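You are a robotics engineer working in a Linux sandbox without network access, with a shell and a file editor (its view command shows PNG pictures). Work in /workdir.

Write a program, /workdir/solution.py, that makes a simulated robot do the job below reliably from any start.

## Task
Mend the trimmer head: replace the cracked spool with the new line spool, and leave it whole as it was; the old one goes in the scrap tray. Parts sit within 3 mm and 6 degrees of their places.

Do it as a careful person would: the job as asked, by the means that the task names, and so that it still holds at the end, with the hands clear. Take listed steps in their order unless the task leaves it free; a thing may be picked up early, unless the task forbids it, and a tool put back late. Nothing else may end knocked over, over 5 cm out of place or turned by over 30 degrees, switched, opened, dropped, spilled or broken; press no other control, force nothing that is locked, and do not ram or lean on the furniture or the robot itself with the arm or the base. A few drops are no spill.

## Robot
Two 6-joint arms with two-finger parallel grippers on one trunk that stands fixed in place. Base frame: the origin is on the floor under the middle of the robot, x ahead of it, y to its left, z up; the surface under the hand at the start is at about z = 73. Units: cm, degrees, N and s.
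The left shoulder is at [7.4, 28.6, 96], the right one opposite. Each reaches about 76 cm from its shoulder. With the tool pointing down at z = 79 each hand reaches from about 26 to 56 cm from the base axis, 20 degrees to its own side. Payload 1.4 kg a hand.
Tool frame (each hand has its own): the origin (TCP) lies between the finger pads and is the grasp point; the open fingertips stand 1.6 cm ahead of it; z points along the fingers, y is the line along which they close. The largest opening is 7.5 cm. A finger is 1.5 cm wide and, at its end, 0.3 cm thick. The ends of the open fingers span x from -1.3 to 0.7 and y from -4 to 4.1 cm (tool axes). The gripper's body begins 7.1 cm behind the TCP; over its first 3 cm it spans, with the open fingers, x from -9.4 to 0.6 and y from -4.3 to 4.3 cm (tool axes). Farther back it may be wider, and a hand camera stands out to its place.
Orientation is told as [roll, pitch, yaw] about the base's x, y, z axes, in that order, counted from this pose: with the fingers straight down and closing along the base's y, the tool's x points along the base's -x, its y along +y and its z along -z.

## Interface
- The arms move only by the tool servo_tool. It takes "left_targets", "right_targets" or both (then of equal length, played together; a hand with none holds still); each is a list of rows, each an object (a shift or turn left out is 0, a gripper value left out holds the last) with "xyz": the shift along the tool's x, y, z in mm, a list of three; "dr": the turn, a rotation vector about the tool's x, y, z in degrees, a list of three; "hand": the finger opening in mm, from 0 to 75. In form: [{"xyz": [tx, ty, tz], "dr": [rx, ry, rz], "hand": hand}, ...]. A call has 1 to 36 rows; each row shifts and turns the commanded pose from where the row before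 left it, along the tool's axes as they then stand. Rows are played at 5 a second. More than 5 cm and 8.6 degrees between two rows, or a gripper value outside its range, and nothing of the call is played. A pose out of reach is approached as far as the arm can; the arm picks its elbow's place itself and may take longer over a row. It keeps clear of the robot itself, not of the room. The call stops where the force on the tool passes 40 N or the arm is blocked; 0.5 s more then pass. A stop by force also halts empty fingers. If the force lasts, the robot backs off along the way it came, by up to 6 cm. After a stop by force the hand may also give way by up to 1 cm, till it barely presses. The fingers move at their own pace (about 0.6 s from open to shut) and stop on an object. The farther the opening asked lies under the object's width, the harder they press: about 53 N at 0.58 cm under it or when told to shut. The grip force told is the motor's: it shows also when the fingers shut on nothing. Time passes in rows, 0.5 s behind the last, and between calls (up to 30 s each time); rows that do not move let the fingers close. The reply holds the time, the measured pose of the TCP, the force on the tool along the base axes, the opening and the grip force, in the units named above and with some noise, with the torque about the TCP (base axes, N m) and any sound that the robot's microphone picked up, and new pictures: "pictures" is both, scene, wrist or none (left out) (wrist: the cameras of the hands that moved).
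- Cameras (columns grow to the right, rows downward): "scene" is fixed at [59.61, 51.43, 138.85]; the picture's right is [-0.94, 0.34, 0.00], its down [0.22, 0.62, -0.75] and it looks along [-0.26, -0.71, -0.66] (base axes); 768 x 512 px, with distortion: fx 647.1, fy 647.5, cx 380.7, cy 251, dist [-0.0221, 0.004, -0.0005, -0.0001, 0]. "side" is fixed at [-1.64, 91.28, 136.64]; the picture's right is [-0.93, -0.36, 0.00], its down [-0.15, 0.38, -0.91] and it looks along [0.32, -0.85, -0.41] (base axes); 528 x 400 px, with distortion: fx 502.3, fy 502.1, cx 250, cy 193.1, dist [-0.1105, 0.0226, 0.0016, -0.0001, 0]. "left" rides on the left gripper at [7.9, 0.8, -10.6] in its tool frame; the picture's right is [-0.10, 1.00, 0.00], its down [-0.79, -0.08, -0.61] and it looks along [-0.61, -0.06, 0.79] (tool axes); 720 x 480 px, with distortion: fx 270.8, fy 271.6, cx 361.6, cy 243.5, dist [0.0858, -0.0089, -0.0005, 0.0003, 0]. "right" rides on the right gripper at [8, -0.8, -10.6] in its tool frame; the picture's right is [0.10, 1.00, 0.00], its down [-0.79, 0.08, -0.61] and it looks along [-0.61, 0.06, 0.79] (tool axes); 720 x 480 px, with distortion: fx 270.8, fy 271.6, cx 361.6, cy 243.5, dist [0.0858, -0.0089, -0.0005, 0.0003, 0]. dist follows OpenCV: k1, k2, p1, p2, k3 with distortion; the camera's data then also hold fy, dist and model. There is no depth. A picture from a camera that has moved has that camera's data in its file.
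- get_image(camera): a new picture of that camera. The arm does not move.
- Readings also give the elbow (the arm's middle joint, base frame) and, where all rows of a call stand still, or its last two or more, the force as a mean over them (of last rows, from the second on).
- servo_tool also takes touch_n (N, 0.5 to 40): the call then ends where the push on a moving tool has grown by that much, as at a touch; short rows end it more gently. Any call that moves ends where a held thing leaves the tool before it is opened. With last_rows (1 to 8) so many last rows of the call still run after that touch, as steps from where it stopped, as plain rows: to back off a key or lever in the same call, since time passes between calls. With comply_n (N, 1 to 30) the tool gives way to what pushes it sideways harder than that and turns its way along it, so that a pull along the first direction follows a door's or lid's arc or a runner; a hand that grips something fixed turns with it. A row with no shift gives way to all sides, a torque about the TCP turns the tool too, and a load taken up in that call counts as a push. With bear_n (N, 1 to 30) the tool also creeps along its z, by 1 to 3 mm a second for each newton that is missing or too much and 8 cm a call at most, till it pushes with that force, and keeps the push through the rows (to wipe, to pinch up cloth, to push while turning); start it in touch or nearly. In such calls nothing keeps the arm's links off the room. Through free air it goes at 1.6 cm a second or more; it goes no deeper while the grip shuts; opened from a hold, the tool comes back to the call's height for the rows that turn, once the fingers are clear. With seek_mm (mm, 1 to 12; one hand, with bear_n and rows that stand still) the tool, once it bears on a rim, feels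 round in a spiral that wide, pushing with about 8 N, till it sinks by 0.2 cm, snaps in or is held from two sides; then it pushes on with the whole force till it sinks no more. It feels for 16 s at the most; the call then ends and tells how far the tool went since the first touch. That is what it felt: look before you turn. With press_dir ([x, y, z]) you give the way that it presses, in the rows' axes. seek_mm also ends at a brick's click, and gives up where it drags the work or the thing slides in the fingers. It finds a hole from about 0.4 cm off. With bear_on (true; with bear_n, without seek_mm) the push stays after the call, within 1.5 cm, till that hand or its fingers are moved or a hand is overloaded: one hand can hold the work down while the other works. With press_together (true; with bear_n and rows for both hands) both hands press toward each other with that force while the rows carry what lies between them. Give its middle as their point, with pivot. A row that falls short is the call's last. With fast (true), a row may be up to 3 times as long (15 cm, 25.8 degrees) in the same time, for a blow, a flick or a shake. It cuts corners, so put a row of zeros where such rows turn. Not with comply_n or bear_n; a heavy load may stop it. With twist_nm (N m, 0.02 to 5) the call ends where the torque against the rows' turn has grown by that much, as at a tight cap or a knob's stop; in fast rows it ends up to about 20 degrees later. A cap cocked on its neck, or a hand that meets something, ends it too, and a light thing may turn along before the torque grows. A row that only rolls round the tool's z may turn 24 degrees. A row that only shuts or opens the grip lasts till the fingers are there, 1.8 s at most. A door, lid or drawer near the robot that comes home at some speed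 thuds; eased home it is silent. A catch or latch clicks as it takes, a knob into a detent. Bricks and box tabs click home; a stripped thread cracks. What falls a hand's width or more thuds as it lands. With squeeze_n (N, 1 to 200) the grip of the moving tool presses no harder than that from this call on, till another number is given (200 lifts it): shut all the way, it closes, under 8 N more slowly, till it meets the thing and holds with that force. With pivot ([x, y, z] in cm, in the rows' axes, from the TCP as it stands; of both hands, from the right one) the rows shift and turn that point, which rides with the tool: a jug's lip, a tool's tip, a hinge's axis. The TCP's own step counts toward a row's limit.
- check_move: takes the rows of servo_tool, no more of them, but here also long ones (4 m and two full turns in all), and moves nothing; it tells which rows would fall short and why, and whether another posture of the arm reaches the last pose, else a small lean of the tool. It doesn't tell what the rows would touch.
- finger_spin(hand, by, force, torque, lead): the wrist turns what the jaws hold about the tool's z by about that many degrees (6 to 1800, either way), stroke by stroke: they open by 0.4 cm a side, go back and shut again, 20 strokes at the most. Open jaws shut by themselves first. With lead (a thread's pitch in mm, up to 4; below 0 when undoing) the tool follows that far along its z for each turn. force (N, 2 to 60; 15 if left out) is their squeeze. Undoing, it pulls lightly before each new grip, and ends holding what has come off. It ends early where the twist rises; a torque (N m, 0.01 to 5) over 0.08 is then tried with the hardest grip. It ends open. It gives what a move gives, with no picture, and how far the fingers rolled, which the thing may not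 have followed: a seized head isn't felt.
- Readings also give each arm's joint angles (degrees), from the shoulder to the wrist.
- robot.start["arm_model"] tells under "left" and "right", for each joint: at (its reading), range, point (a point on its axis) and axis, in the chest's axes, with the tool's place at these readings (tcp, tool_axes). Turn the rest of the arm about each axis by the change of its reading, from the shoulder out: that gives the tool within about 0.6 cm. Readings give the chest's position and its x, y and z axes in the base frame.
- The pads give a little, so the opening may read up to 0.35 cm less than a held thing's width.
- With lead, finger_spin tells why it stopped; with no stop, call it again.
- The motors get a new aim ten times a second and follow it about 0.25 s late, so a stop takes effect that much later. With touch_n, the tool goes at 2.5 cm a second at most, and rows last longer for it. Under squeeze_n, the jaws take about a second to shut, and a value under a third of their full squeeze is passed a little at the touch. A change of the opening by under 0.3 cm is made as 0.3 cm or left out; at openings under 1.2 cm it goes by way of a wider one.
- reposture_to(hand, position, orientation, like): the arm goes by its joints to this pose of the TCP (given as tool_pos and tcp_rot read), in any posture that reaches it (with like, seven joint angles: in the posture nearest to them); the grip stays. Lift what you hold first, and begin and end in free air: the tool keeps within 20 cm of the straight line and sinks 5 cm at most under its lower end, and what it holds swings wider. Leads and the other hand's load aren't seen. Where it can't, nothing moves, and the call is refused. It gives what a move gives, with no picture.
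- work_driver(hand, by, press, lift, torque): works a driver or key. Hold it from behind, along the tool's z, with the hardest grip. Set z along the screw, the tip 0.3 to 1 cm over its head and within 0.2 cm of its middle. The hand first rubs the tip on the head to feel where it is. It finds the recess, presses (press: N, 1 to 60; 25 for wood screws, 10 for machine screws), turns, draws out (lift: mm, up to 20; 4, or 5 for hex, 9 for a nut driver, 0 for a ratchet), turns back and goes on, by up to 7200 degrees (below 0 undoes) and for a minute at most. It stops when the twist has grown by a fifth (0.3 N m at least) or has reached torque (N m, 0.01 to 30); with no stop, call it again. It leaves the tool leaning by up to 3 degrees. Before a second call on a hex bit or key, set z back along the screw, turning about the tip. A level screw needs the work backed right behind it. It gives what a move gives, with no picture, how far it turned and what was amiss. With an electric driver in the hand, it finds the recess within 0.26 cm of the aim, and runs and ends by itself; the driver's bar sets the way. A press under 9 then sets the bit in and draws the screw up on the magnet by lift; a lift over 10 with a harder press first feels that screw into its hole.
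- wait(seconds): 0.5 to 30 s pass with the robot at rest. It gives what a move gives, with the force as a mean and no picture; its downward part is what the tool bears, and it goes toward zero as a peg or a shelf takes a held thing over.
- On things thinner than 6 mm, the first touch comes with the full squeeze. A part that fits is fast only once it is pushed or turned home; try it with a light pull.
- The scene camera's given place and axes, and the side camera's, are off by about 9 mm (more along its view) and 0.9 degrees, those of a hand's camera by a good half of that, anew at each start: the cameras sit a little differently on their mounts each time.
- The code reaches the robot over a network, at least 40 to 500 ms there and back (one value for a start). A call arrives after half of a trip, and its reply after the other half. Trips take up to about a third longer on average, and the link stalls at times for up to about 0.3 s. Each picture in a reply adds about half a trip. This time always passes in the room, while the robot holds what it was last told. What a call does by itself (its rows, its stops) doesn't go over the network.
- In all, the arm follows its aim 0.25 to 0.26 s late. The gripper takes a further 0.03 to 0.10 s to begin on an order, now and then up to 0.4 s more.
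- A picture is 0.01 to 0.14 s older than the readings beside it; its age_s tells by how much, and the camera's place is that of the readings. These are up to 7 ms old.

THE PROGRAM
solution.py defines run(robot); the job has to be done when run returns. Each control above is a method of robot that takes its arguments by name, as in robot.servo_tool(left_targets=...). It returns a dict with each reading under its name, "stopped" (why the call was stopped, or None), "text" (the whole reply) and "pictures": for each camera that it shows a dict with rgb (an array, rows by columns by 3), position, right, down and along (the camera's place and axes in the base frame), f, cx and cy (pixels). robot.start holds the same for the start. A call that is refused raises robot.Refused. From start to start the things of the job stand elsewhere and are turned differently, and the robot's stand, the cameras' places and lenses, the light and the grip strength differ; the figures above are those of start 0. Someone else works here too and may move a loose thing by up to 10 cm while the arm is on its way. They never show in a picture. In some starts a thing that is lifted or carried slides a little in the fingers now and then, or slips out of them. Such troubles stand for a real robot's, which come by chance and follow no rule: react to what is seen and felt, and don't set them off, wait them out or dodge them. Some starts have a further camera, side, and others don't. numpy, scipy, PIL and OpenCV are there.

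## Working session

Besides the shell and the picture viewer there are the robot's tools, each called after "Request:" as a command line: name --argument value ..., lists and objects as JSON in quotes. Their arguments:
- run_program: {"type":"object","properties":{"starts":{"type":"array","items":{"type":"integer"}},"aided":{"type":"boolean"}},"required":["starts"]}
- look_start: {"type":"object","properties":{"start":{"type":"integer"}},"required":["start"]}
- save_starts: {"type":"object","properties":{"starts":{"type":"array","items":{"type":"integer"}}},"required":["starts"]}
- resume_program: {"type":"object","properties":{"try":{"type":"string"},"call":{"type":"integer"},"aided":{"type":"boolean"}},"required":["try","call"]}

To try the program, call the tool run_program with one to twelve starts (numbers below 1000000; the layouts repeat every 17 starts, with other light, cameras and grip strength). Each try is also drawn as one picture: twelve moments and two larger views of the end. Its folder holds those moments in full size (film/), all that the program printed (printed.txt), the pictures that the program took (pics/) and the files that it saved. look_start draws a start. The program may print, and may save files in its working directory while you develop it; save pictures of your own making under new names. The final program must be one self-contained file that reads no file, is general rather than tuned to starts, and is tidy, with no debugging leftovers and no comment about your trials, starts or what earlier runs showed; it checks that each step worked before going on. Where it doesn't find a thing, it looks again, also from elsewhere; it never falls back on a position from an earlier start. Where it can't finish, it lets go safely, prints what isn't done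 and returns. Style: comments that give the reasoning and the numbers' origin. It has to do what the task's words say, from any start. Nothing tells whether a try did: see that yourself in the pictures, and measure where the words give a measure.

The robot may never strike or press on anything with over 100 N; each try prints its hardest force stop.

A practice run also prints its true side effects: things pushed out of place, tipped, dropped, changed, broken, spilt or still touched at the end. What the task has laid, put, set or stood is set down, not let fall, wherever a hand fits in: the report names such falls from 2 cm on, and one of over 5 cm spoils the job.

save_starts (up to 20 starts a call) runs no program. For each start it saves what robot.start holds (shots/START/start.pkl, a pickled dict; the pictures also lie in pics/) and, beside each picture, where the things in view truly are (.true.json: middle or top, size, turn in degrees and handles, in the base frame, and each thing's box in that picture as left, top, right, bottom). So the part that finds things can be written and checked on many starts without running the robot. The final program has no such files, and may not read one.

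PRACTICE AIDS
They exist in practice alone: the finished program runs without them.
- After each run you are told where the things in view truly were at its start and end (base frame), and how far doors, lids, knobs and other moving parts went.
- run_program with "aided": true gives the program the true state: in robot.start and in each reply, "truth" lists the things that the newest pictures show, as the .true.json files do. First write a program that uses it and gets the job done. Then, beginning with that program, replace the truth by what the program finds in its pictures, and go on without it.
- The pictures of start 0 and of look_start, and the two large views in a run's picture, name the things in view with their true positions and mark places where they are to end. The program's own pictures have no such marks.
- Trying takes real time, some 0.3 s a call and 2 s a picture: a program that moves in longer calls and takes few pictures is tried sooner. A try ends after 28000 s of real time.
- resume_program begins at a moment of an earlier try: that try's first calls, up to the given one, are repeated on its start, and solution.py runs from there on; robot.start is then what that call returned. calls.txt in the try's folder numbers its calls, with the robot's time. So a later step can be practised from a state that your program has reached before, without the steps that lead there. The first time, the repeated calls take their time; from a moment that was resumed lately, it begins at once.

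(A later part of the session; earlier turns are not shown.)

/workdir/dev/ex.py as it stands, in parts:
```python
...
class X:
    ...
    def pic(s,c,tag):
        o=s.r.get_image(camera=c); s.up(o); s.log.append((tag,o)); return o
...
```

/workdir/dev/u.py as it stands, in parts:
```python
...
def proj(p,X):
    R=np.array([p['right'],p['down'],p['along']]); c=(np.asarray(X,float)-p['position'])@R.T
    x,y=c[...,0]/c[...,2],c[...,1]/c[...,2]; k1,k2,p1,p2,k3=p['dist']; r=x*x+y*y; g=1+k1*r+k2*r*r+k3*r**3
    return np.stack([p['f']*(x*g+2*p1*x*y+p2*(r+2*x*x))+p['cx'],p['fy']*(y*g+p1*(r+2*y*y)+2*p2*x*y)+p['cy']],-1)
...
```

View /tmp/a.png

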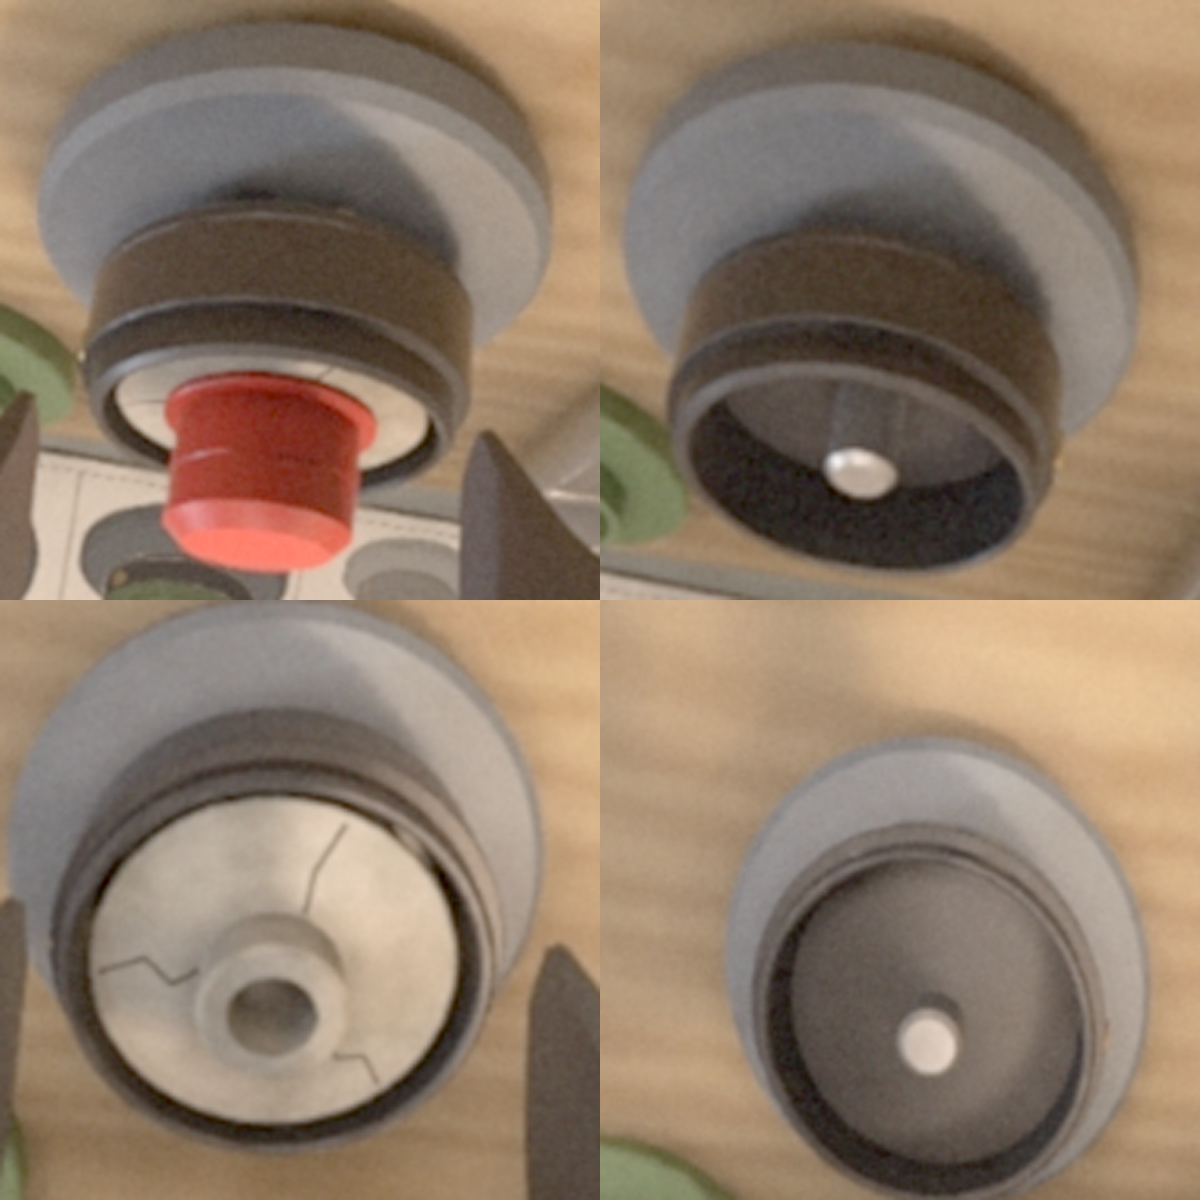

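```bash
cd /workdir/dev; cat > vis0.py <<'E'
import cv2
import numpy as np
from scipy.spatial.transform import Rotation

UP = np.array([0., 0., 1.])
WOOD, GREEN, RED, BLUE, LINE, PALE, GREY, BLACK, STEEL = range(9)
TONES = np.array([[0, 0, 0], [-.40, .03, -.15], [.75, -.25, -.2], [-.65, -.9, -.2], [.65, .35, -.45],
                  [-.21, -.30, .2], [-.23, -.42, -.3], [-.18, -.30, -1.], [-.2, -.3, .2]])
TONE_SPREAD = np.array([.08, .08, .4])

def spool_outline(body, line):
    return [(.9, 0, body), (4, 0, body), (4, .3, body), (3.7, .3, line), (3.7, 2.15, body), (4, 2.15, body),
            (4, 2.45, body), (1.6, 2.45, body), (1.6, 4.1, body), (.9, 4.1, body), (.9, 0, body)]
OUTLINES = {
    'housing': [(0, 0, GREY), (6.8, 0, GREY), (6.8, 1.2, GREY), (6.3, 1.6, GREY), (2, 1.6, BLACK), (2, 2.9, BLACK),
                (5.1, 2.9, BLACK), (5.1, 5.4, BLACK), (4.7, 5.4, BLACK), (4.7, 6.4, BLACK), (4.4, 6.4, BLACK), (4.4, 3.4, BLACK),
                (.8, 3.4, BLACK), (.8, 6.1, STEEL), (.65, 6.3, STEEL), (0, 6.3, STEEL)],
    'cover': [(4.8, 0, GREEN), (5.1, 0, GREEN), (5.1, 1.2, GREEN), (4.9, 1.45, GREEN), (2.9, 1.45, GREEN), (2.9, 2.7, GREEN),
              (2.5, 2.7, GREEN), (2.5, 1.1, GREEN), (4.8, 1.1, GREEN), (4.8, 0, GREEN)],
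    'knob': [(0, 0, RED), (2.8, 0, RED), (2.8, .3, RED), (2.4, .3, RED), (2.4, 3.1, RED), (2.0, 3.6, RED), (0, 3.6, RED)],
    'new spool': spool_outline(BLUE, LINE),
    'old spool': spool_outline(PALE, PALE),
}
OUTLINES = {k: np.array(v, float) for k, v in OUTLINES.items()}
SEAT = {'housing': 0., 'cover': 5.4, 'knob': 5.85, 'new spool': 3.4, 'old spool': 3.4}

def unit(v):
    return v / np.linalg.norm(v, axis=-1, keepdims=True)

def frame_of(axis):
    x = unit(np.cross([0., 1., 0.] if abs(axis[1]) < .9 else [1., 0., 0.], axis))
    return np.column_stack([x, np.cross(axis, x), axis])

def tone(rgb):
    log = np.log(rgb + 8.)
    return np.stack([log[..., 0] - log[..., 1], log[..., 1] - log[..., 2], np.log(rgb.mean(-1) + 8.)], -1)

class View:
    def __init__(self, pic):
        self.rgb = np.asarray(pic['rgb'], np.float32)
        self.pos = np.array(pic['position'], float)
        self.axes = np.array([pic['right'], pic['down'], pic['along']], float)
        self.f = np.array([pic['f'], pic.get('fy', pic['f'])], float)
        self.centre = np.array([pic['cx'], pic['cy']], float)
        self.dist = np.array(pic.get('dist', np.zeros(5)), float)
        self.clear = np.ones(self.rgb.shape[:2], np.uint8)

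    def _warp(self, q):
        k1, k2, p1, p2, k3 = self.dist
        x, y = q[..., 0], q[..., 1]
        r = np.minimum(x * x + y * y, 4.)
        g = 1 + r * (k1 + r * (k2 + r * k3))
        return np.stack([x * g + 2 * p1 * x * y + p2 * (r + 2 * x * x), y * g + p1 * (r + 2 * y * y) + 2 * p2 * x * y], -1)

    def project(self, points):
        c = (points - self.pos) @ self.axes.T
        return self._warp(c[..., :2] / np.maximum(c[..., 2:], 1e-3)) * self.f + self.centre

    def rays(self, px):
        seen = (px - self.centre) / self.f
        q = seen.copy()
        for _ in range(8):
            q += .85 * (seen - self._warp(q))
        return unit(np.concatenate([q, np.ones_like(q[..., :1])], -1) @ self.axes)

    def on_plane(self, px, z):
        d = self.rays(np.asarray(px, float))
        return self.pos + d * (z - self.pos[2]) / np.minimum(d[..., 2:], -1e-3)

    def sample(self, px, image=None):
        px = np.clip(px, -9, 9999).astype(np.float32)
        return cv2.remap(self.rgb if image is None else image, px[..., 0], px[..., 1], cv2.INTER_LINEAR)

    def shows(self, px):
        h, w = self.clear.shape
        i = np.rint(np.clip(px, 0, [w - 1, h - 1])).astype(int)
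        return (px > 2).all(-1) & (px < [w - 3, h - 3]).all(-1) & (self.clear[i[..., 1], i[..., 0]] > 0)

class Body:
    def __init__(self, names, foot, axis=UP):
        self.names, self.foot, self.axis = list(names), np.array(foot, float), np.array(axis, float)
        lines = [OUTLINES[n] + [0, SEAT[n] - SEAT[self.names[0]], 0] for n in self.names]
        self.faces = np.vstack([np.hstack([l[:-1, :2], l[1:, :2], l[:-1, 2:]]) for l in lines])

    def cast(self, origin, rays):
        F = frame_of(self.axis)
        o, d = (origin - self.foot) @ F, (rays @ F)[..., None, :]
        r0, z0, r1, z1, colour = self.faces.T
        z1 = np.where(np.abs(z1 - z0) < 1e-3, z0 + 1e-3, z1)
        k = (r1 - r0) / (z1 - z0)
        m, n = r0 + k * (o[2] - z0), k * d[..., 2]
        a = d[..., 0] ** 2 + d[..., 1] ** 2 - n * n
        b = o[0] * d[..., 0] + o[1] * d[..., 1] - m * n
        disc = b * b - a * (o[0] ** 2 + o[1] ** 2 - m * m)
        root, best = np.sqrt(np.maximum(disc, 0)), np.full(a.shape, np.inf)
        for t in ((-b - root) / a, (-b + root) / a):
            s = (o[2] + t * d[..., 2] - z0) / (z1 - z0)
            best = np.minimum(best, np.where((disc > 0) & (t > 0) & (s >= 0) & (s <= 1), t, np.inf))
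        depth = best.min(-1)
        return depth, np.where(np.isfinite(depth), colour[best.argmin(-1)], WOOD).astype(int)

    def contour(self, view, others=(), tag=False):
        F = frame_of(self.axis)
        o = (view.pos - self.foot) @ F
        scale = view.f[0] / np.linalg.norm(o)
        points, tangents, ids = [], [], []
        for j, (r, z, r1, z1, _) in enumerate(self.faces):
            if r > 0:
                a = np.linspace(0, 2 * np.pi, int(np.clip(2 * r * scale, 24, 120)), endpoint=False)
                points.append(np.column_stack([r * np.cos(a), r * np.sin(a), z + 0 * a]))
                tangents.append(np.column_stack([-np.sin(a), np.cos(a), 0 * a])); ids += [j] * len(a)
            if abs(r - r1) < .02 and abs(z1 - z) > .9 and np.hypot(*o[:2]) > r:
                h = np.linspace(z, z1, int(3 * abs(z1 - z)) + 2)[1:-1]
                for a in np.arctan2(o[1], o[0]) + np.array([-1, 1]) * np.arccos(r / np.hypot(*o[:2])):
                    points.append(np.column_stack([r * np.cos(a) + 0 * h, r * np.sin(a) + 0 * h, h]))
                    tangents.append(np.tile(UP, (len(h), 1))); ids += [-j] * len(h)
        X = np.vstack(points) @ F.T + self.foot
        px = view.project(X)
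        along = unit(view.project(X + .01 * np.vstack(tangents) @ F.T) - px + 1e-9)
        normal = along[:, ::-1] * [1, -1]
        spots = px[:, None] + np.array([-2.5, -.15, .15, 2.5])[:, None] * normal[:, None]
        rays = view.rays(spots)
        depth, colour = self.cast(view.pos, rays)
        for other in others:
            d, c = other.cast(view.pos, rays)
            depth, colour = np.minimum(depth, d), np.where(d < depth, c, colour)
        distance = np.linalg.norm(X - view.pos, axis=1)
        keep = (np.abs(depth[:, 1:3] - distance[:, None]).min(1) < .3) & view.shows(spots).all(1)
        keep &= (depth[:, 1:3].min(1) > distance - .3)
        keep &= (colour[:, 0] == colour[:, 1]) & (colour[:, 2] == colour[:, 3])
        if tag:
            return X[keep], px[keep], normal[keep], colour[keep][:, 1:3], np.array(ids)[keep]
        return X[keep], px[keep], normal[keep], colour[keep][:, 1:3]

def edge_response(view, px, normal, sides, reach):
    t = np.arange(-2 * reach - 6, 2 * reach + 7) / 2
    line = px[:, None] + t[:, None] * normal[:, None]
    along = (normal[:, ::-1] * [-1, 1])[:, None]
    rgb = sum(view.sample(line + k * along) for k in (-1, 0, 1)) / 3
    step = TONES[sides[:, 1]] - TONES[sides[:, 0]]
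    crease = sides[:, 0] == sides[:, 1]
    step[crease] = [0, 0, .4]
    w = step / TONE_SPREAD ** 2
    signal = np.einsum('ntc,nc->nt', tone(rgb), w / (w * step).sum(1, keepdims=True))
    rise = signal[:, 8:-4] + signal[:, 9:-3] - signal[:, 4:-8] - signal[:, 3:-9]
    return t[6:-6], np.where(crease[:, None], np.abs(rise), np.maximum(rise, 0)) / 2, rgb

def find_edges(view, px, normal, sides, reach):
    t, response, rgb = edge_response(view, px, normal, sides, reach)
    rows = np.arange(len(px))[:, None]
    peak = (response >= np.roll(response, 1, 1)) & (response >= np.roll(response, -1, 1))
    peak[:, [0, -1]] = False
    i = (peak * response * np.exp(-(t / reach) ** 2)).argmax(1)
    strength = (peak * response)[rows[:, 0], i]
    local = rgb[rows, i[:, None] + np.arange(13)].astype(float)
    A, B = local[:, 1:3].mean(1), local[:, 10:12].mean(1)
    cov = 9 * np.eye(3) + .05 * (A[:, :, None] * A[:, None] + B[:, :, None] * B[:, None])
    signal = np.einsum('ntc,nc->nt', local, np.linalg.solve(cov, (B - A)[..., None])[..., 0])
    slope = np.maximum(signal[:, 2:] - signal[:, :-2], 0) ** 2 + 1e-12
    offset = t[i] + (slope * (np.arange(11) - 5) / 2).sum(1) / slope.sum(1)
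    weight = np.clip((strength - .1) / .3, 0, 1) * np.where(sides[:, 0] == sides[:, 1], .3, 1)
    return offset, weight

def pose_jacobian(view, body, X, px, normal):
    F = frame_of(body.axis)
    moves = [np.tile(e, (len(X), 1)) for e in np.eye(3)] + [np.cross(F[:, k], X - body.foot) for k in (0, 1)]
    return np.column_stack([((view.project(X + 1e-3 * m) - px) * normal).sum(1) / 1e-3 for m in moves])

def slide(view, body, others, reach):
    X, px, normal, sides = body.contour(view, others)
    if len(X) < 20:
        return
    t, response, _ = edge_response(view, px, normal, sides, 2 * reach)
    response = np.minimum(response, .7) * np.where(sides[:, 0] == sides[:, 1], .3, 1)[:, None]
    middle = X.mean(0)
    out = unit(middle - view.pos)
    distance = np.linalg.norm(middle - view.pos)
    g = np.arange(-reach, reach + .1, 1.) * distance / view.f[0]
    grid = np.stack(np.meshgrid(g, g, np.linspace(-.06, .06, 7) * distance * reach / 10), -1).reshape(-1, 3) @ frame_of(out).T
    shift = grid @ pose_jacobian(view, body, X, px, normal)[:, :3].T
    i = np.clip(np.rint(2 * (shift - t[0])), 0, len(t) - 1).astype(int)
    body.foot = body.foot + grid[response[np.arange(len(X)), i].sum(1).argmax()]

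def fit(view, body, others=(), shift=1., tilt=4., reach=10):
    prior = np.diag(1 / np.r_[np.broadcast_to(shift, 3), np.radians([tilt, tilt])] ** 2)
    foot0, axis0 = body.foot.copy(), body.axis.copy()
    if reach:
        slide(view, body, others, reach)
    for span, slack in ((5, 2.), (4, 1.2), (3, .8), (2, .5), (2, .5)):
        X, px, normal, sides = body.contour(view, others)
        if len(X) < 20:
            return 0.
        offset, weight = find_edges(view, px, normal, sides, span)
        J, F = pose_jacobian(view, body, X, px, normal), frame_of(body.axis)
        gone = np.r_[body.foot - foot0, np.cross(axis0, body.axis) @ F[:, :2]]
        move = np.zeros(5)
        for _ in range(6):
            w = weight / (1 + ((offset - J @ move) / slack) ** 2) / 1.5 ** 2
            H = J.T @ (J * w[:, None]) + prior
            move = np.linalg.solve(H, J.T @ (w * offset) - prior @ gone)
        body.foot = body.foot + move[:3]
        body.axis = Rotation.from_rotvec(F[:, :2] @ move[3:]).apply(body.axis)
    border = sides[:, 0] != sides[:, 1]
    good = (weight > .3) & (np.abs(offset - J @ move) < 1)
    body.cov = np.linalg.inv(H)
    return good[border].sum() / max(border.sum(), 30)
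E
cat > dv.py <<'E'
def overlay(view,bodies,size=450,label='',pad=12):
    pts=[b.contour(view,[o for o in bodies if o is not b]) for b in bodies]
    allp=np.vstack([p[1] for p in pts]+[view.project(bodies[0].foot)[None]]); lo=allp.min(0)-pad; w=(allp.max(0)+pad-lo).max(); s=size/w
    M=np.array([[s,0,-lo[0]*s],[0,s,-lo[1]*s]]); im=cv2.warpAffine((255*(view.rgb[...,::-1]/255)**.7).astype('uint8'),M,(size,size),flags=cv2.INTER_CUBIC)
    for X,px,n,sd in pts:
        for q,k in zip((px-lo)*s,sd): cv2.circle(im,(int(round(q[0])),int(round(q[1]))),1,(0,255,255) if k[0]!=k[1] else (255,255,0),-1)
    cv2.putText(im,label,(4,16),0,.5,(255,255,255),1); return im
def sheet(ims,n=4,f='/tmp/a.png'):
    ims=list(ims)
    while len(ims)%n: ims.append(ims[0]*0)
    cv2.imwrite(f,np.vstack([np.hstack(ims[i:i+n]) for i in range(0,len(ims),n)]))
E
cat > c1.py <<'E'
from vis0 import *
import pickle,time
exec(open('dv.py').read())
np.set_printoptions(precision=2,suppress=True,linewidth=150)
L=dict(pickle.load(open('../runs/004_start2/log.pkl','rb')))
L1=dict(pickle.load(open('../runs/002_start2/log.pkl','rb')))
H=[36.8,-4.2,74.2]
S={'H':['housing','old spool','knob','cover'],'HK':['housing','old spool','knob'],'HS':['housing','old spool'],'E':['housing']}
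jobs=[(k+str(i),L,S[k],H) for k in S for i in range(5)]+[(f'K{i}',L,['knob'],[45.8,-37.1,74.2]) for i in range(5)]+[(f'C{i}',L,['cover'],[47.8,-16.3,74.2]) for i in range(3)]+[('u',L,['cover'],[47.8,-16.3,74.2])]
jobs+=[(f's{i}',L1,['new spool'],[36.4,-28,74.2]) for i in range(4)]+[(f'b{i}',L1,S['H'],H) for i in (3,5,8,9,10,11)]+[(f'b{i}',L1,['new spool'],[36.4,-28,74.2]) for i in (0,11)]
M=np.ones((480,720),np.uint8)
cv2.fillPoly(M,[np.array([[293,197],[302,205],[292,330],[436,340],[432,225],[441,209],[470,250],[600,355],[540,480],[180,480],[120,362],[255,250]])],0)
def mk(t,l):
    v=View(l[t]['pictures']['right']); v.clear=M; return v
if __name__=='__main__':
    ims=[]
    for t,l,n,c in jobs:
        v=mk(t,l); b=Body(n,c); t0=time.time(); q=fit(v,b,reach=16,shift=2)
        print(t,n[-1],b.foot,np.degrees(b.axis[:2]),round(q,2),np.sqrt(np.diag(b.cov))*[1,1,1,57,57],round(time.time()-t0,2))
        if t in 'H2 H4 HK4 HS2 HS4 E1 E4 K1 K3 C1 s1 s3'.split(): ims.append(overlay(v,[b],label=t))
    sheet(ims)
E
python3 c1.py
```

```text
H0 cover [37.48 -3.92 74.03] [-3.22  0.1 ] 0.95 [0.02 0.02 0.05 0.24 0.24] 0.2
H1 cover [37.36 -3.99 73.83] [-3.24  0.22] 0.97 [0.02 0.02 0.04 0.2  0.19] 0.13
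H2 cover [37.47 -3.68 74.27] [-4.48 -0.62] 0.84 [0.03 0.03 0.04 0.31 0.26] 0.14
H3 cover [37.64 -3.3  75.15] [-4.87 -1.31] 0.78 [0.04 0.03 0.04 0.26 0.26] 0.15
H4 cover [37.55 -3.11 75.45] [-4.59 -1.83] 0.53 [0.07 0.04 0.06 0.28 0.35] 0.15
HK0 knob [37.55 -3.96 74.12] [-3.72  0.05] 0.82 [0.02 0.02 0.05 0.25 0.29] 0.12
HK1 knob [37.38 -4.   73.83] [-3.46  0.14] 0.89 [0.02 0.02 0.04 0.21 0.22] 0.1
HK2 knob [37.49 -3.65 74.3 ] [-4.84 -0.6 ] 0.65 [0.03 0.03 0.06 0.31 0.33] 0.1
HK3 knob [37.66 -3.26 75.08] [-4.4  -0.78] 0.76 [0.04 0.03 0.04 0.29 0.35] 0.1
HK4 knob [37.43 -3.06 75.57] [-4.53 -1.66] 0.72 [0.05 0.03 0.03 0.25 0.34] 0.11
HS0 old spool [37.38 -3.85 74.12] [-3.65 -0.57] 0.73 [0.02 0.02 0.05 0.3  0.32] 0.09
HS1 old spool [37.31 -3.98 73.86] [-3.34 -0.58] 0.71 [0.02 0.02 0.04 0.23 0.26] 0.08
HS2 old spool [37.34 -3.53 74.09] [-2.63 -2.56] 0.75 [0.04 0.03 0.05 0.39 0.34] 0.09
HS3 old spool [37.48 -3.29 75.07] [-3.45 -0.32] 0.69 [0.05 0.03 0.03 0.31 0.31] 0.09
HS4 old spool [37.33 -3.04 75.53] [-4.47 -1.53] 0.6 [0.05 0.03 0.03 0.26 0.3 ] 0.08
E0 housing [37.74 -3.74 74.17] [-4.52  0.11] 0.91 [0.04 0.03 0.09 0.46 0.48] 0.05
E1 housing [37.66 -3.83 74.  ] [-3.68 -0.13] 0.87 [0.02 0.03 0.07 0.39 0.39] 0.05
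E2 housing [37.99 -3.63 73.98] [-4.58  0.8 ] 0.76 [0.06 0.05 0.11 0.55 0.56] 0.05
E3 housing [37.97 -3.   74.88] [-3.02 -0.5 ] 0.8 [0.07 0.04 0.07 0.48 0.5 ] 0.06
E4 housing [37.7  -2.66 75.36] [-2.94 -1.81] 0.7 [0.07 0.03 0.05 0.37 0.39] 0.06
K0 knob [ 45.86 -37.67  73.87] [-1.93  3.22] 1.0 [0.04 0.03 0.14 0.93 1.28] 0.02
K1 knob [ 45.78 -37.36  73.76] [-2.07  3.04] 1.0 [0.02 0.02 0.12 0.8  1.14] 0.02
K2 knob [ 45.82 -37.74  73.9 ] [-2.16  3.25] 0.99 [0.07 0.03 0.11 0.9  1.22] 0.02
K3 knob [ 45.99 -37.78  74.47] [-1.55  2.9 ] 1.0 [0.12 0.03 0.07 0.79 1.05] 0.02
K4 knob [ 45.9  -37.81  74.91] [-2.01  2.57] 1.0 [0.13 0.02 0.04 0.63 0.81] 0.02
C0 cover [ 47.88 -16.25  73.82] [-3.42  1.89] 0.93 [0.02 0.01 0.04 0.46 0.39] 0.05
C1 cover [ 47.77 -16.44  73.64] [-2.98  1.98] 0.96 [0.01 0.01 0.03 0.37 0.32] 0.05
C2 cover [ 48.02 -16.21  74.96] [-3.25  0.89] 0.83 [0.09 0.02 0.05 0.4  0.44] 0.04Traceback (most recent call last):
  File "/workdir/dev/c1.py", line 18, in <module>
    v=mk(t,l); b=Body(n,c); t0=time.time(); q=fit(v,b,reach=16,shift=2)
  File "/workdir/dev/c1.py", line 14, in mk
    v=View(l[t]['pictures']['right']); v.clear=M; return v
           ~~~~~~~~~~~~~~~~^^^^^^^^^
KeyError: 'right'
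```

View /tmp/a.png

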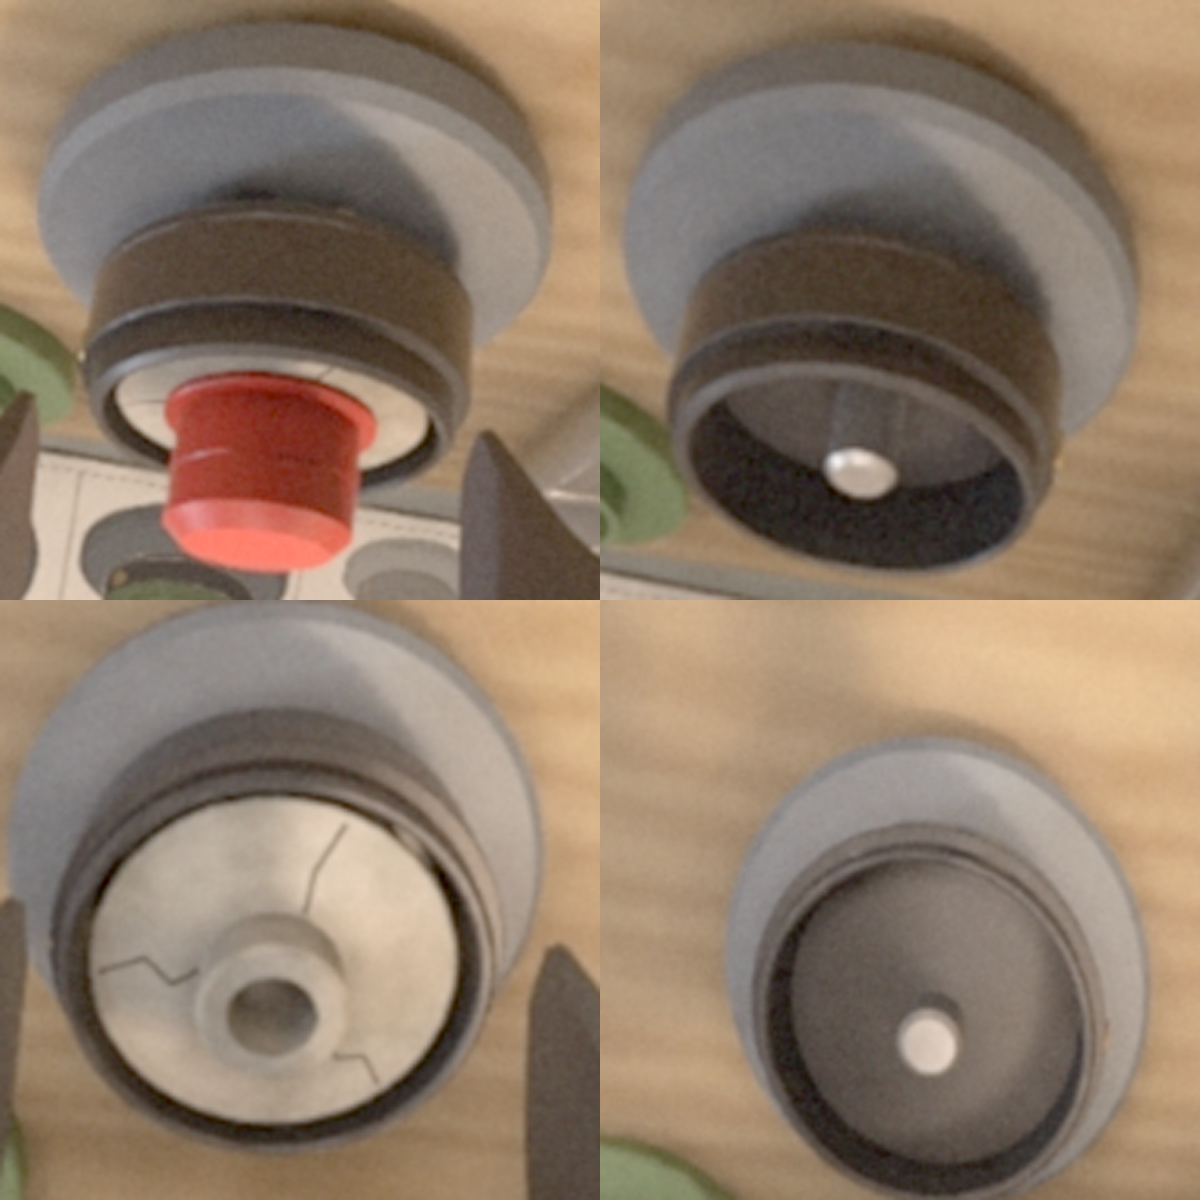

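```bash
cd /workdir/dev; sed -i "s/+\[('u',L,\['cover'\],\[47.8,-16.3,74.2\])\]/+[('O0',L,['old spool'],[30.4,9.5,74.2])]/" c1.py; cat > c2.py <<'E'
from c1 import *
import vis0
P0=dict(b1=1.2,br=6.3,b2=1.6,c0=2.9,cr=5.1,c1=5.4,rr=4.7,ri=4.4,fl=3.4,sr=.8,st=6.3,sc=.65,
 v1=1.2,vr=4.9,v2=1.45,vn=2.9,vi=2.5,vu=1.1,k1=.3,kr=2.4,k2=3.1,kt=2.0,
 f0=.3,lr=3.7,f1=2.15,f2=2.45,hr=1.6,bo=.9,zs=3.4,zc=5.4,zk=5.85)
def setp(P):
    g=type('g',(),P)
    sp=lambda b,l:[(g.bo,0,b),(4,0,b),(4,g.f0,b),(g.lr,g.f0,l),(g.lr,g.f1,b),(4,g.f1,b),(4,g.f2,b),(g.hr,g.f2,b),(g.hr,4.1,b),(g.bo,4.1,b),(g.bo,0,b)]
    O={'housing':[(0,0,GREY),(6.8,0,GREY),(6.8,g.b1,GREY),(g.br,g.b2,GREY),(2,g.b2,BLACK),(2,g.c0,BLACK),(g.cr,g.c0,BLACK),(g.cr,g.c1,BLACK),(g.rr,g.c1,BLACK),(g.rr,6.4,BLACK),(g.ri,6.4,BLACK),(g.ri,g.fl,BLACK),(g.sr,g.fl,BLACK),(g.sr,g.st-.2,STEEL),(g.sc,g.st,STEEL),(0,g.st,STEEL)],
     'cover':[(4.8,0,GREEN),(5.1,0,GREEN),(5.1,g.v1,GREEN),(g.vr,g.v2,GREEN),(g.vn,g.v2,GREEN),(g.vn,2.7,GREEN),(g.vi,2.7,GREEN),(g.vi,g.vu,GREEN),(4.8,g.vu,GREEN),(4.8,0,GREEN)],
     'knob':[(0,0,RED),(2.8,0,RED),(2.8,g.k1,RED),(g.kr,g.k1,RED),(g.kr,g.k2,RED),(g.kt,3.6,RED),(0,3.6,RED)],'new spool':sp(BLUE,LINE),'old spool':sp(PALE,PALE)}
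    for k in O: OUTLINES[k]=np.array(O[k],float)
    SEAT.update({'cover':g.zc,'knob':g.zk,'new spool':g.zs,'old spool':g.zs})
P=dict(P0); setp(P); K=list(P)
V=[mk(t,l) for t,l,n,c in jobs]; B=[Body(n,c,unit(np.array([-.05,0,1]))) for t,l,n,c in jobs]
for v,b in zip(V,B): fit(v,b,reach=16,shift=2)
for it in range(7):
    Hs=np.eye(len(K))/.3**2; g=Hs@np.array([P0[k]-P[k] for k in K]); res=[]
    for i,(v,b) in enumerate(zip(V,B)):
        b=B[i]=Body(b.names,b.foot,b.axis); q=fit(v,b,reach=0,shift=2)
        X,px,n,sd,ids=b.contour(v,tag=True); off,w=find_edges(v,px,n,sd,4 if it<3 else 2); w=w/(1+(off/(1.5 if it<3 else .6))**2); res.append(q)
        J=pose_jacobian(v,b,X,px,n); F=frame_of(b.axis); loc=(X-b.foot)@F; rad=unit(loc*[1,1,0])@F.T
        dr=((v.project(X+1e-3*rad)-px)*n).sum(1)/1e-3; dz=((v.project(X+1e-3*b.axis)-px)*n).sum(1)/1e-3
        Jp=[]
        for k in K:
            setp({**P,k:P[k]+1e-3}); d=(Body(b.names,b.foot).faces-b.faces)[np.abs(ids)]/1e-3; Jp.append(d[:,0]*dr+d[:,1]*dz*(ids>0))
        setp(P); Jp=np.array(Jp).T
        A=J.T@(J*w[:,None])+np.eye(5); C=J.T@(Jp*w[:,None]); Ai=np.linalg.inv(A)
        Hs+=Jp.T@(Jp*w[:,None])-C.T@Ai@C; g+=Jp.T@(w*off)-C.T@Ai@(J.T@(w*off))
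    d=np.linalg.solve(Hs,g); P={k:P[k]+x for k,x in zip(K,d)}; setp(P); print(np.mean(res).round(3))
print({k:(round(float(P[k]),2),round(float(s),3)) for k,s in zip(K,np.sqrt(np.diag(np.linalg.inv(Hs))))})
ims=[]
for (t,l,n,c),v,b in zip(jobs,V,B):
    b=Body(b.names,b.foot,b.axis); q=fit(v,b,reach=0,shift=2)
    if t in 'H2 H4 HK4 HS2 HS4 E1 E4 K1 K3 C1 s1 s3'.split(): ims.append(overlay(v,[b],label=t+' %.2f'%q))
sheet(ims)
E
python3 c2.py
```

```text
0.858
0.898
0.903
0.898
0.898
0.9
0.902
{'b1': (1.36, 0.015), 'br': (6.55, 0.007), 'b2': (1.67, 0.017), 'c0': (3.02, 0.013), 'cr': (5.05, 0.004), 'c1': (5.3, 0.014), 'rr': (4.59, 0.007), 'ri': (4.4, 0.007), 'fl': (3.29, 0.041), 'sr': (0.85, 0.012), 'st': (5.98, 0.03), 'sc': (0.8, 0.019), 'v1': (1.12, 0.015), 'vr': (4.95, 0.007), 'v2': (1.33, 0.013), 'vn': (2.88, 0.006), 'vi': (2.46, 0.005), 'vu': (1.2, 0.018), 'k1': (0.2, 0.023), 'kr': (2.4, 0.005), 'k2': (3.04, 0.015), 'kt': (1.9, 0.007), 'f0': (0.53, 0.038), 'lr': (3.9, 0.02), 'f1': (2.16, 0.024), 'f2': (2.35, 0.018), 'hr': (1.56, 0.009), 'bo': (0.94, 0.009), 'zs': (3.47, 0.019), 'zc': (5.41, 0.016), 'zk': (5.83, 0.014)}
```

View /tmp/a.png

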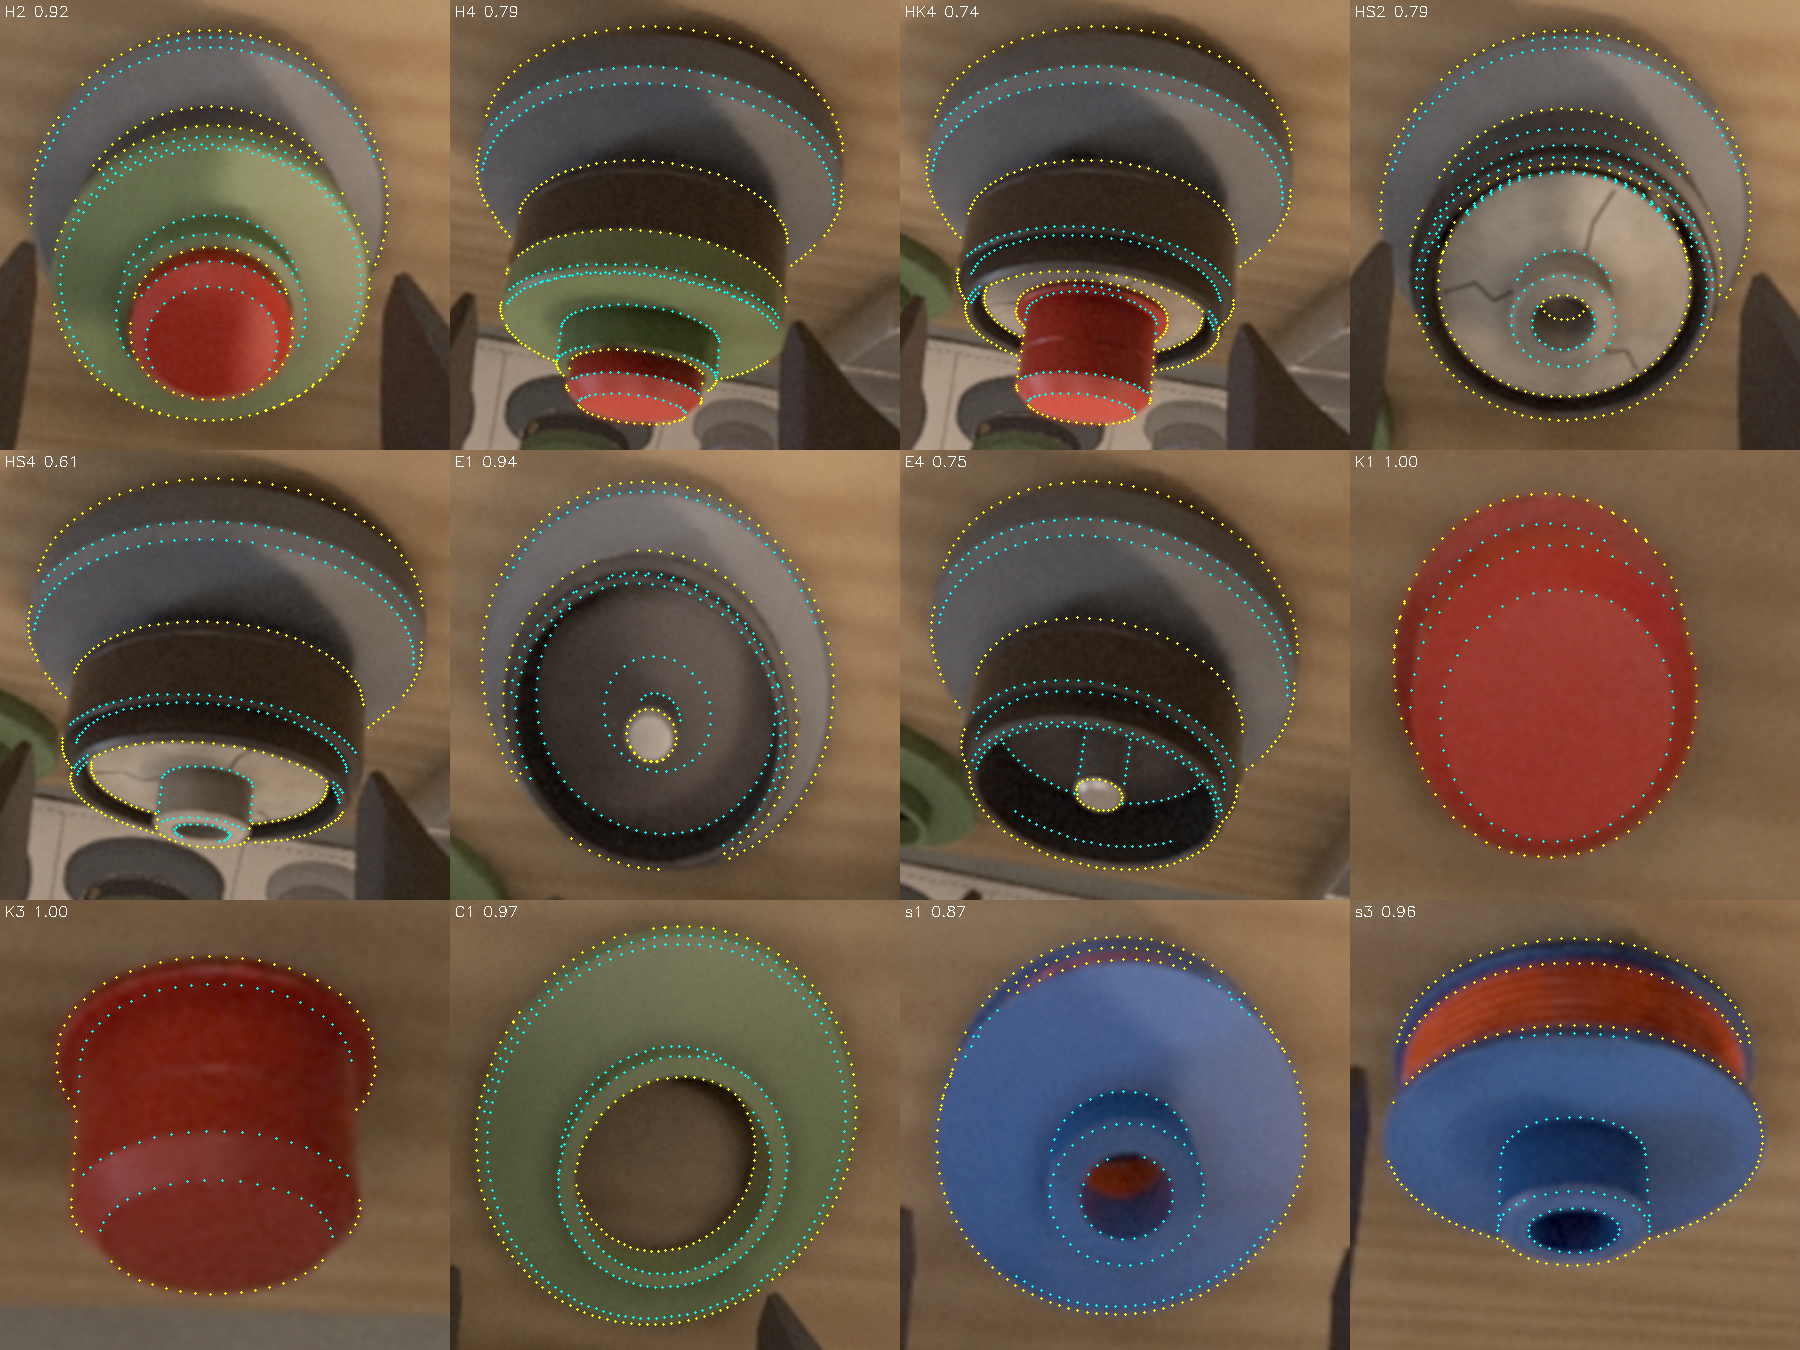

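```bash
cd /workdir/dev; python3 - <<'E'
s=open('vis0.py').read()
a=s.index('def spool_outline'); b=s.index('OUTLINES = {k:')
s=s[:a]+'''def spool_outline(body, line):
    return [(.94, 0, body), (4, 0, body), (4, .35, body), (3.8, .35, line), (3.8, 2.1, body), (4, 2.1, body),
            (4, 2.37, body), (1.57, 2.37, body), (1.57, 4.1, body), (.94, 4.1, body), (.94, 0, body)]
OUTLINES = {
    'housing': [(0, 0, GREY), (6.8, 0, GREY), (6.8, 1.36, GREY), (6.55, 1.67, GREY), (2, 1.67, BLACK), (2, 3.02, BLACK),
                (5.05, 3.02, BLACK), (5.05, 5.3, BLACK), (4.6, 5.3, BLACK), (4.6, 6.4, BLACK), (4.4, 6.4, BLACK), (4.4, 3.35, BLACK),
                (.83, 3.35, BLACK), (.83, 5.95, STEEL), (0, 5.95, STEEL)],
    'cover': [(4.8, 0, GREEN), (5.1, 0, GREEN), (5.1, 1.12, GREEN), (4.95, 1.33, GREEN), (2.88, 1.33, GREEN), (2.88, 2.7, GREEN),
              (2.47, 2.7, GREEN), (2.47, 1.1, GREEN), (4.8, 1.1, GREEN), (4.8, 0, GREEN)],
    'knob': [(0, 0, RED), (2.8, 0, RED), (2.8, .2, RED), (2.4, .2, RED), (2.4, 3.04, RED), (1.9, 3.6, RED), (0, 3.6, RED)],
    'new spool': spool_outline(BLUE, LINE),
    'old spool': spool_outline(PALE, PALE),
}
'''+s[b:]
s=s.replace("'knob': 5.85, 'new spool': 3.4, 'old spool': 3.4","'knob': 5.82, 'new spool': 3.44, 'old spool': 3.44")
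s=s.replace("rays = view.rays(spots)\n","rays = np.concatenate([view.rays(spots), unit(X - view.pos)[:, None]], 1)\n")
s=s.replace("""        keep = (np.abs(depth[:, 1:3] - distance[:, None]).min(1) < .3) & view.shows(spots).all(1)
        keep &= (depth[:, 1:3].min(1) > distance - .3)
""","""        keep = (depth[:, 4] > distance - .04) & view.shows(spots).all(1)
""")
open('vis0.py','w').write(s)
E
cat > c3.py <<'E'
from c1 import *
from scipy.spatial.transform import Rotation as Ro
for t in 'a b0 b3 b4 b5 b6 b7 b8 b9 b10 b11 b12'.split():
    v=mk(t,L1); b=Body(S['H'],H); q=fit(v,b,reach=20,shift=2); o=L1[t]; p=np.array(o['right_tool_pos'])
    E=Ro.align_vectors([UP],[b.axis])[0]
    print(t,o['right_tcp_rot'],np.degrees(b.axis[:2]),p+E.apply(b.foot-p),round(q,2))
# finger outline by rows, in the plane x_tool=const parametrisation
def outline(o):
    v=View(o['pictures']['right']); R=Ro.from_euler('xyz',o['right_tcp_rot'],degrees=True).as_matrix()@np.diag([-1,1,-1.])
    g=cv2.resize(v.rgb[...,0],None,fx=4,fy=4,interpolation=cv2.INTER_CUBIC); m=(g<85).astype('uint8'); m[4*252:]=0; m[:4*195]=0; m[:,:4*240]=0; m[:,4*490:]=0
    cs=[c[:,0] for c in cv2.findContours(m,cv2.RETR_EXTERNAL,cv2.CHAIN_APPROX_NONE)[0] if len(c)>200 and c[:,0,1].max()>=4*252-1]
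    cs.sort(key=lambda c:c[:,0].mean())
    return [v.rays((c+.5)/4-.5)@R for c in cs],(v.pos-o['right_tool_pos'])@R
D={t:outline(L1[t]) for t in ('g75','g50','g25')}
print(D['g75'][1],[len(D[t][0]) for t in D])
for side in (0,1):
    d=D['g75'][0][side]; a0=np.arctan2(-d[:,0],d[:,2]).min()
    for da in [.002,.005,.01,.02,.04,.06,.08,.1,.12,.14]:
        row=[]
        for f in (np.min,np.max):
            ys=[]
            for t in D:
                d=D[t][0][side]; a=np.arctan2(-d[:,0],d[:,2]); k=np.abs(a-a0-da)<.0006; ys.append(f(d[k,1]/np.hypot(d[k,0],d[k,2])) if k.any() else np.nan)
            ys=np.array(ys); sg=2*side-1; r=sg*2.5/(ys[0]-ys[2]); c=D['g75'][1]
            row.append(np.array([c[0]-r*np.sin(a0+da),c[1]+r*ys[0]-sg*3.75,c[2]+r*np.cos(a0+da)]))
        print(side,da,*row)
E
python3 c3.py
```

```text
a [0.2, -0.3, 0.3] [-3.52  0.42] [36.42 -3.95 74.11] 1.0
b0 [0.0, 0.0, -0.2] [-3.8   0.11] [36.39 -3.9  74.12] 0.95
b3 [0.1, -0.3, 29.4] [-3.88  0.11] [36.11 -3.83 74.2 ] 0.94
b4 [0.1, 0.3, 59.7] [-4.21 -0.13] [36.   -3.97 74.34] 0.97
b5 [0.3, 0.2, 89.7] [-4.25 -0.46] [36.08 -4.12 74.45] 0.97
b6 [-0.2, 0.1, -29.6] [-3.77  0.02] [36.66 -3.96 74.14] 0.99
b7 [0.2, -0.3, -0.2] [-3.63  0.2 ] [36.29 -3.79 74.04] 0.95
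b8 [9.5, 0.1, -0.2] [-3.85  0.2 ] [36.47 -3.95 74.18] 0.94
b9 [0.4, 9.8, 0.1] [-3.44  0.62] [36.11 -3.91 73.89] 1.0
b10 [0.1, -9.4, 0.3] [-4.37 -0.29] [36.47 -3.73 74.37] 0.94
b11 [-0.2, -0.2, -0.4] [-3.84  0.6 ] [36.37 -4.16 74.01] 0.92
b12 [-0.1, -0.1, 0.2] [-4.13 -0.2 ] [36.3  -3.82 74.11] 0.9
[  7.98  -0.84 -10.59] [2, 2, 1]
0 0.002 [nan nan nan] [nan nan nan]
0 0.005 [nan nan nan] [nan nan nan]
0 0.01 [-797.49 -106.26 1508.27] [ 32.16   1.8  -56.2 ]
0 0.02 [ 260.15   93.52 -474.85] [ 41.32   0.27 -71.98]
0 0.04 [ 37.06  17.61 -61.67] [ 41.98  -6.4  -70.32]
0 0.06 [  61.41   38.78 -100.23] [-7.93  6.4  16.08]
0 0.08 [ 38.51  18.85 -59.55] [-17.04  10.28  29.53]
0 0.1 [ 179.35  120.17 -273.53] [-4.44  5.42  8.46]
0 0.12 [ 46.62  23.42 -67.37] [-3.11  5.01  5.69]
0 0.14 [ 62.83  29.28 -87.82] [-7.99  7.2  11.89]Traceback (most recent call last):
  File "/workdir/dev/c3.py", line 23, in <module>
    d=D[t][0][side]; a=np.arctan2(-d[:,0],d[:,2]); k=np.abs(a-a0-da)<.0006; ys.append(f(d[k,1]/np.hypot(d[k,0],d[k,2])) if k.any() else np.nan)
      ~~~~~~~^^^^^^
IndexError: list index out of range
```

Request:
save_starts --starts '[17,18,19,20,21,22,23,24,25,26,27,28,29,30,31,32,33,34,35,36]'

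```text
shots/17: start.pkl, pics/000_scene.true.json, pics/000_right.true.json, pics/000_left.true.json, pics/000_side.true.json
shots/18: start.pkl, pics/000_scene.true.json, pics/000_right.true.json, pics/000_left.true.json, pics/000_side.true.json
shots/19: start.pkl, pics/000_scene.true.json, pics/000_right.true.json, pics/000_left.true.json, pics/000_side.true.json
shots/20: start.pkl, pics/000_scene.true.json, pics/000_right.true.json, pics/000_left.true.json, pics/000_side.true.json
shots/21: start.pkl, pics/000_scene.true.json, pics/000_right.true.json, pics/000_left.true.json, pics/000_side.true.json
shots/22: start.pkl, pics/000_scene.true.json, pics/000_right.true.json, pics/000_left.true.json, pics/000_side.true.json
shots/23: start.pkl, pics/000_scene.true.json, pics/000_right.true.json, pics/000_left.true.json, pics/000_side.true.json
shots/24: start.pkl, pics/000_scene.true.json, pics/000_right.true.json, pics/000_left.true.json, pics/000_side.true.json
shots/25: start.pkl, pics/000_scene.true.json, pics/000_right.true.json, pics/000_left.true.json, pics/000_side.true.json
shots/26: start.pkl, pics/000_scene.true.json, pics/000_right.true.json, pics/000_left.true.json, pics/000_side.true.json
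shots/27: start.pkl, pics/000_scene.true.json, pics/000_right.true.json, pics/000_left.true.json, pics/000_side.true.json
shots/28: start.pkl, pics/000_scene.true.json, pics/000_right.true.json, pics/000_left.true.json, pics/000_side.true.json
shots/29: start.pkl, pics/000_scene.true.json, pics/000_right.true.json, pics/000_left.true.json, pics/000_side.true.json
shots/30: start.pkl, pics/000_scene.true.json, pics/000_right.true.json, pics/000_left.true.json, pics/000_side.true.json
shots/31: start.pkl, pics/000_scene.true.json, pics/000_right.true.json, pics/000_left.true.json, pics/000_side.true.json
shots/32: start.pkl, pics/000_scene.true.json, pics/000_right.true.json, pics/000_left.true.json, pics/000_side.true.json
shots/33: start.pkl, pics/000_scene.true.json, pics/000_right.true.json, pics/000_left.true.json, pics/000_side.true.json
shots/34: start.pkl, pics/000_scene.true.json, pics/000_right.true.json, pics/000_left.true.json, pics/000_side.true.json
shots/35: start.pkl, pics/000_scene.true.json, pics/000_right.true.json, pics/000_left.true.json, pics/000_side.true.json
shots/36: start.pkl, pics/000_scene.true.json, pics/000_right.true.json, pics/000_left.true.json, pics/000_side.true.json
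```

Request:
save_starts --starts '[37,38,39,40,41,42,43,44,45,46,47,48,49,50,51,52,53,54,55,56]'

```text
shots/37: start.pkl, pics/000_scene.true.json, pics/000_right.true.json, pics/000_left.true.json, pics/000_side.true.json
shots/38: start.pkl, pics/000_scene.true.json, pics/000_right.true.json, pics/000_left.true.json, pics/000_side.true.json
shots/39: start.pkl, pics/000_scene.true.json, pics/000_right.true.json, pics/000_left.true.json, pics/000_side.true.json
shots/40: start.pkl, pics/000_scene.true.json, pics/000_right.true.json, pics/000_left.true.json, pics/000_side.true.json
shots/41: start.pkl, pics/000_scene.true.json, pics/000_right.true.json, pics/000_left.true.json, pics/000_side.true.json
shots/42: start.pkl, pics/000_scene.true.json, pics/000_right.true.json, pics/000_left.true.json, pics/000_side.true.json
shots/43: start.pkl, pics/000_scene.true.json, pics/000_right.true.json, pics/000_left.true.json, pics/000_side.true.json
shots/44: start.pkl, pics/000_scene.true.json, pics/000_right.true.json, pics/000_left.true.json, pics/000_side.true.json
shots/45: start.pkl, pics/000_scene.true.json, pics/000_right.true.json, pics/000_left.true.json, pics/000_side.true.json
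shots/46: start.pkl, pics/000_scene.true.json, pics/000_right.true.json, pics/000_left.true.json, pics/000_side.true.json
shots/47: start.pkl, pics/000_scene.true.json, pics/000_right.true.json, pics/000_left.true.json, pics/000_side.true.json
shots/48: start.pkl, pics/000_scene.true.json, pics/000_right.true.json, pics/000_left.true.json, pics/000_side.true.json
shots/49: start.pkl, pics/000_scene.true.json, pics/000_right.true.json, pics/000_left.true.json, pics/000_side.true.json
shots/50: start.pkl, pics/000_scene.true.json, pics/000_right.true.json, pics/000_left.true.json, pics/000_side.true.json
shots/51: start.pkl, pics/000_scene.true.json, pics/000_right.true.json, pics/000_left.true.json, pics/000_side.true.json
shots/52: start.pkl, pics/000_scene.true.json, pics/000_right.true.json, pics/000_left.true.json, pics/000_side.true.json
shots/53: start.pkl, pics/000_scene.true.json, pics/000_right.true.json, pics/000_left.true.json, pics/000_side.true.json
shots/54: start.pkl, pics/000_scene.true.json, pics/000_right.true.json, pics/000_left.true.json, pics/000_side.true.json
shots/55: start.pkl, pics/000_scene.true.json, pics/000_right.true.json, pics/000_left.true.json, pics/000_side.true.json
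shots/56: start.pkl, pics/000_scene.true.json, pics/000_right.true.json, pics/000_left.true.json, pics/000_side.true.json
```

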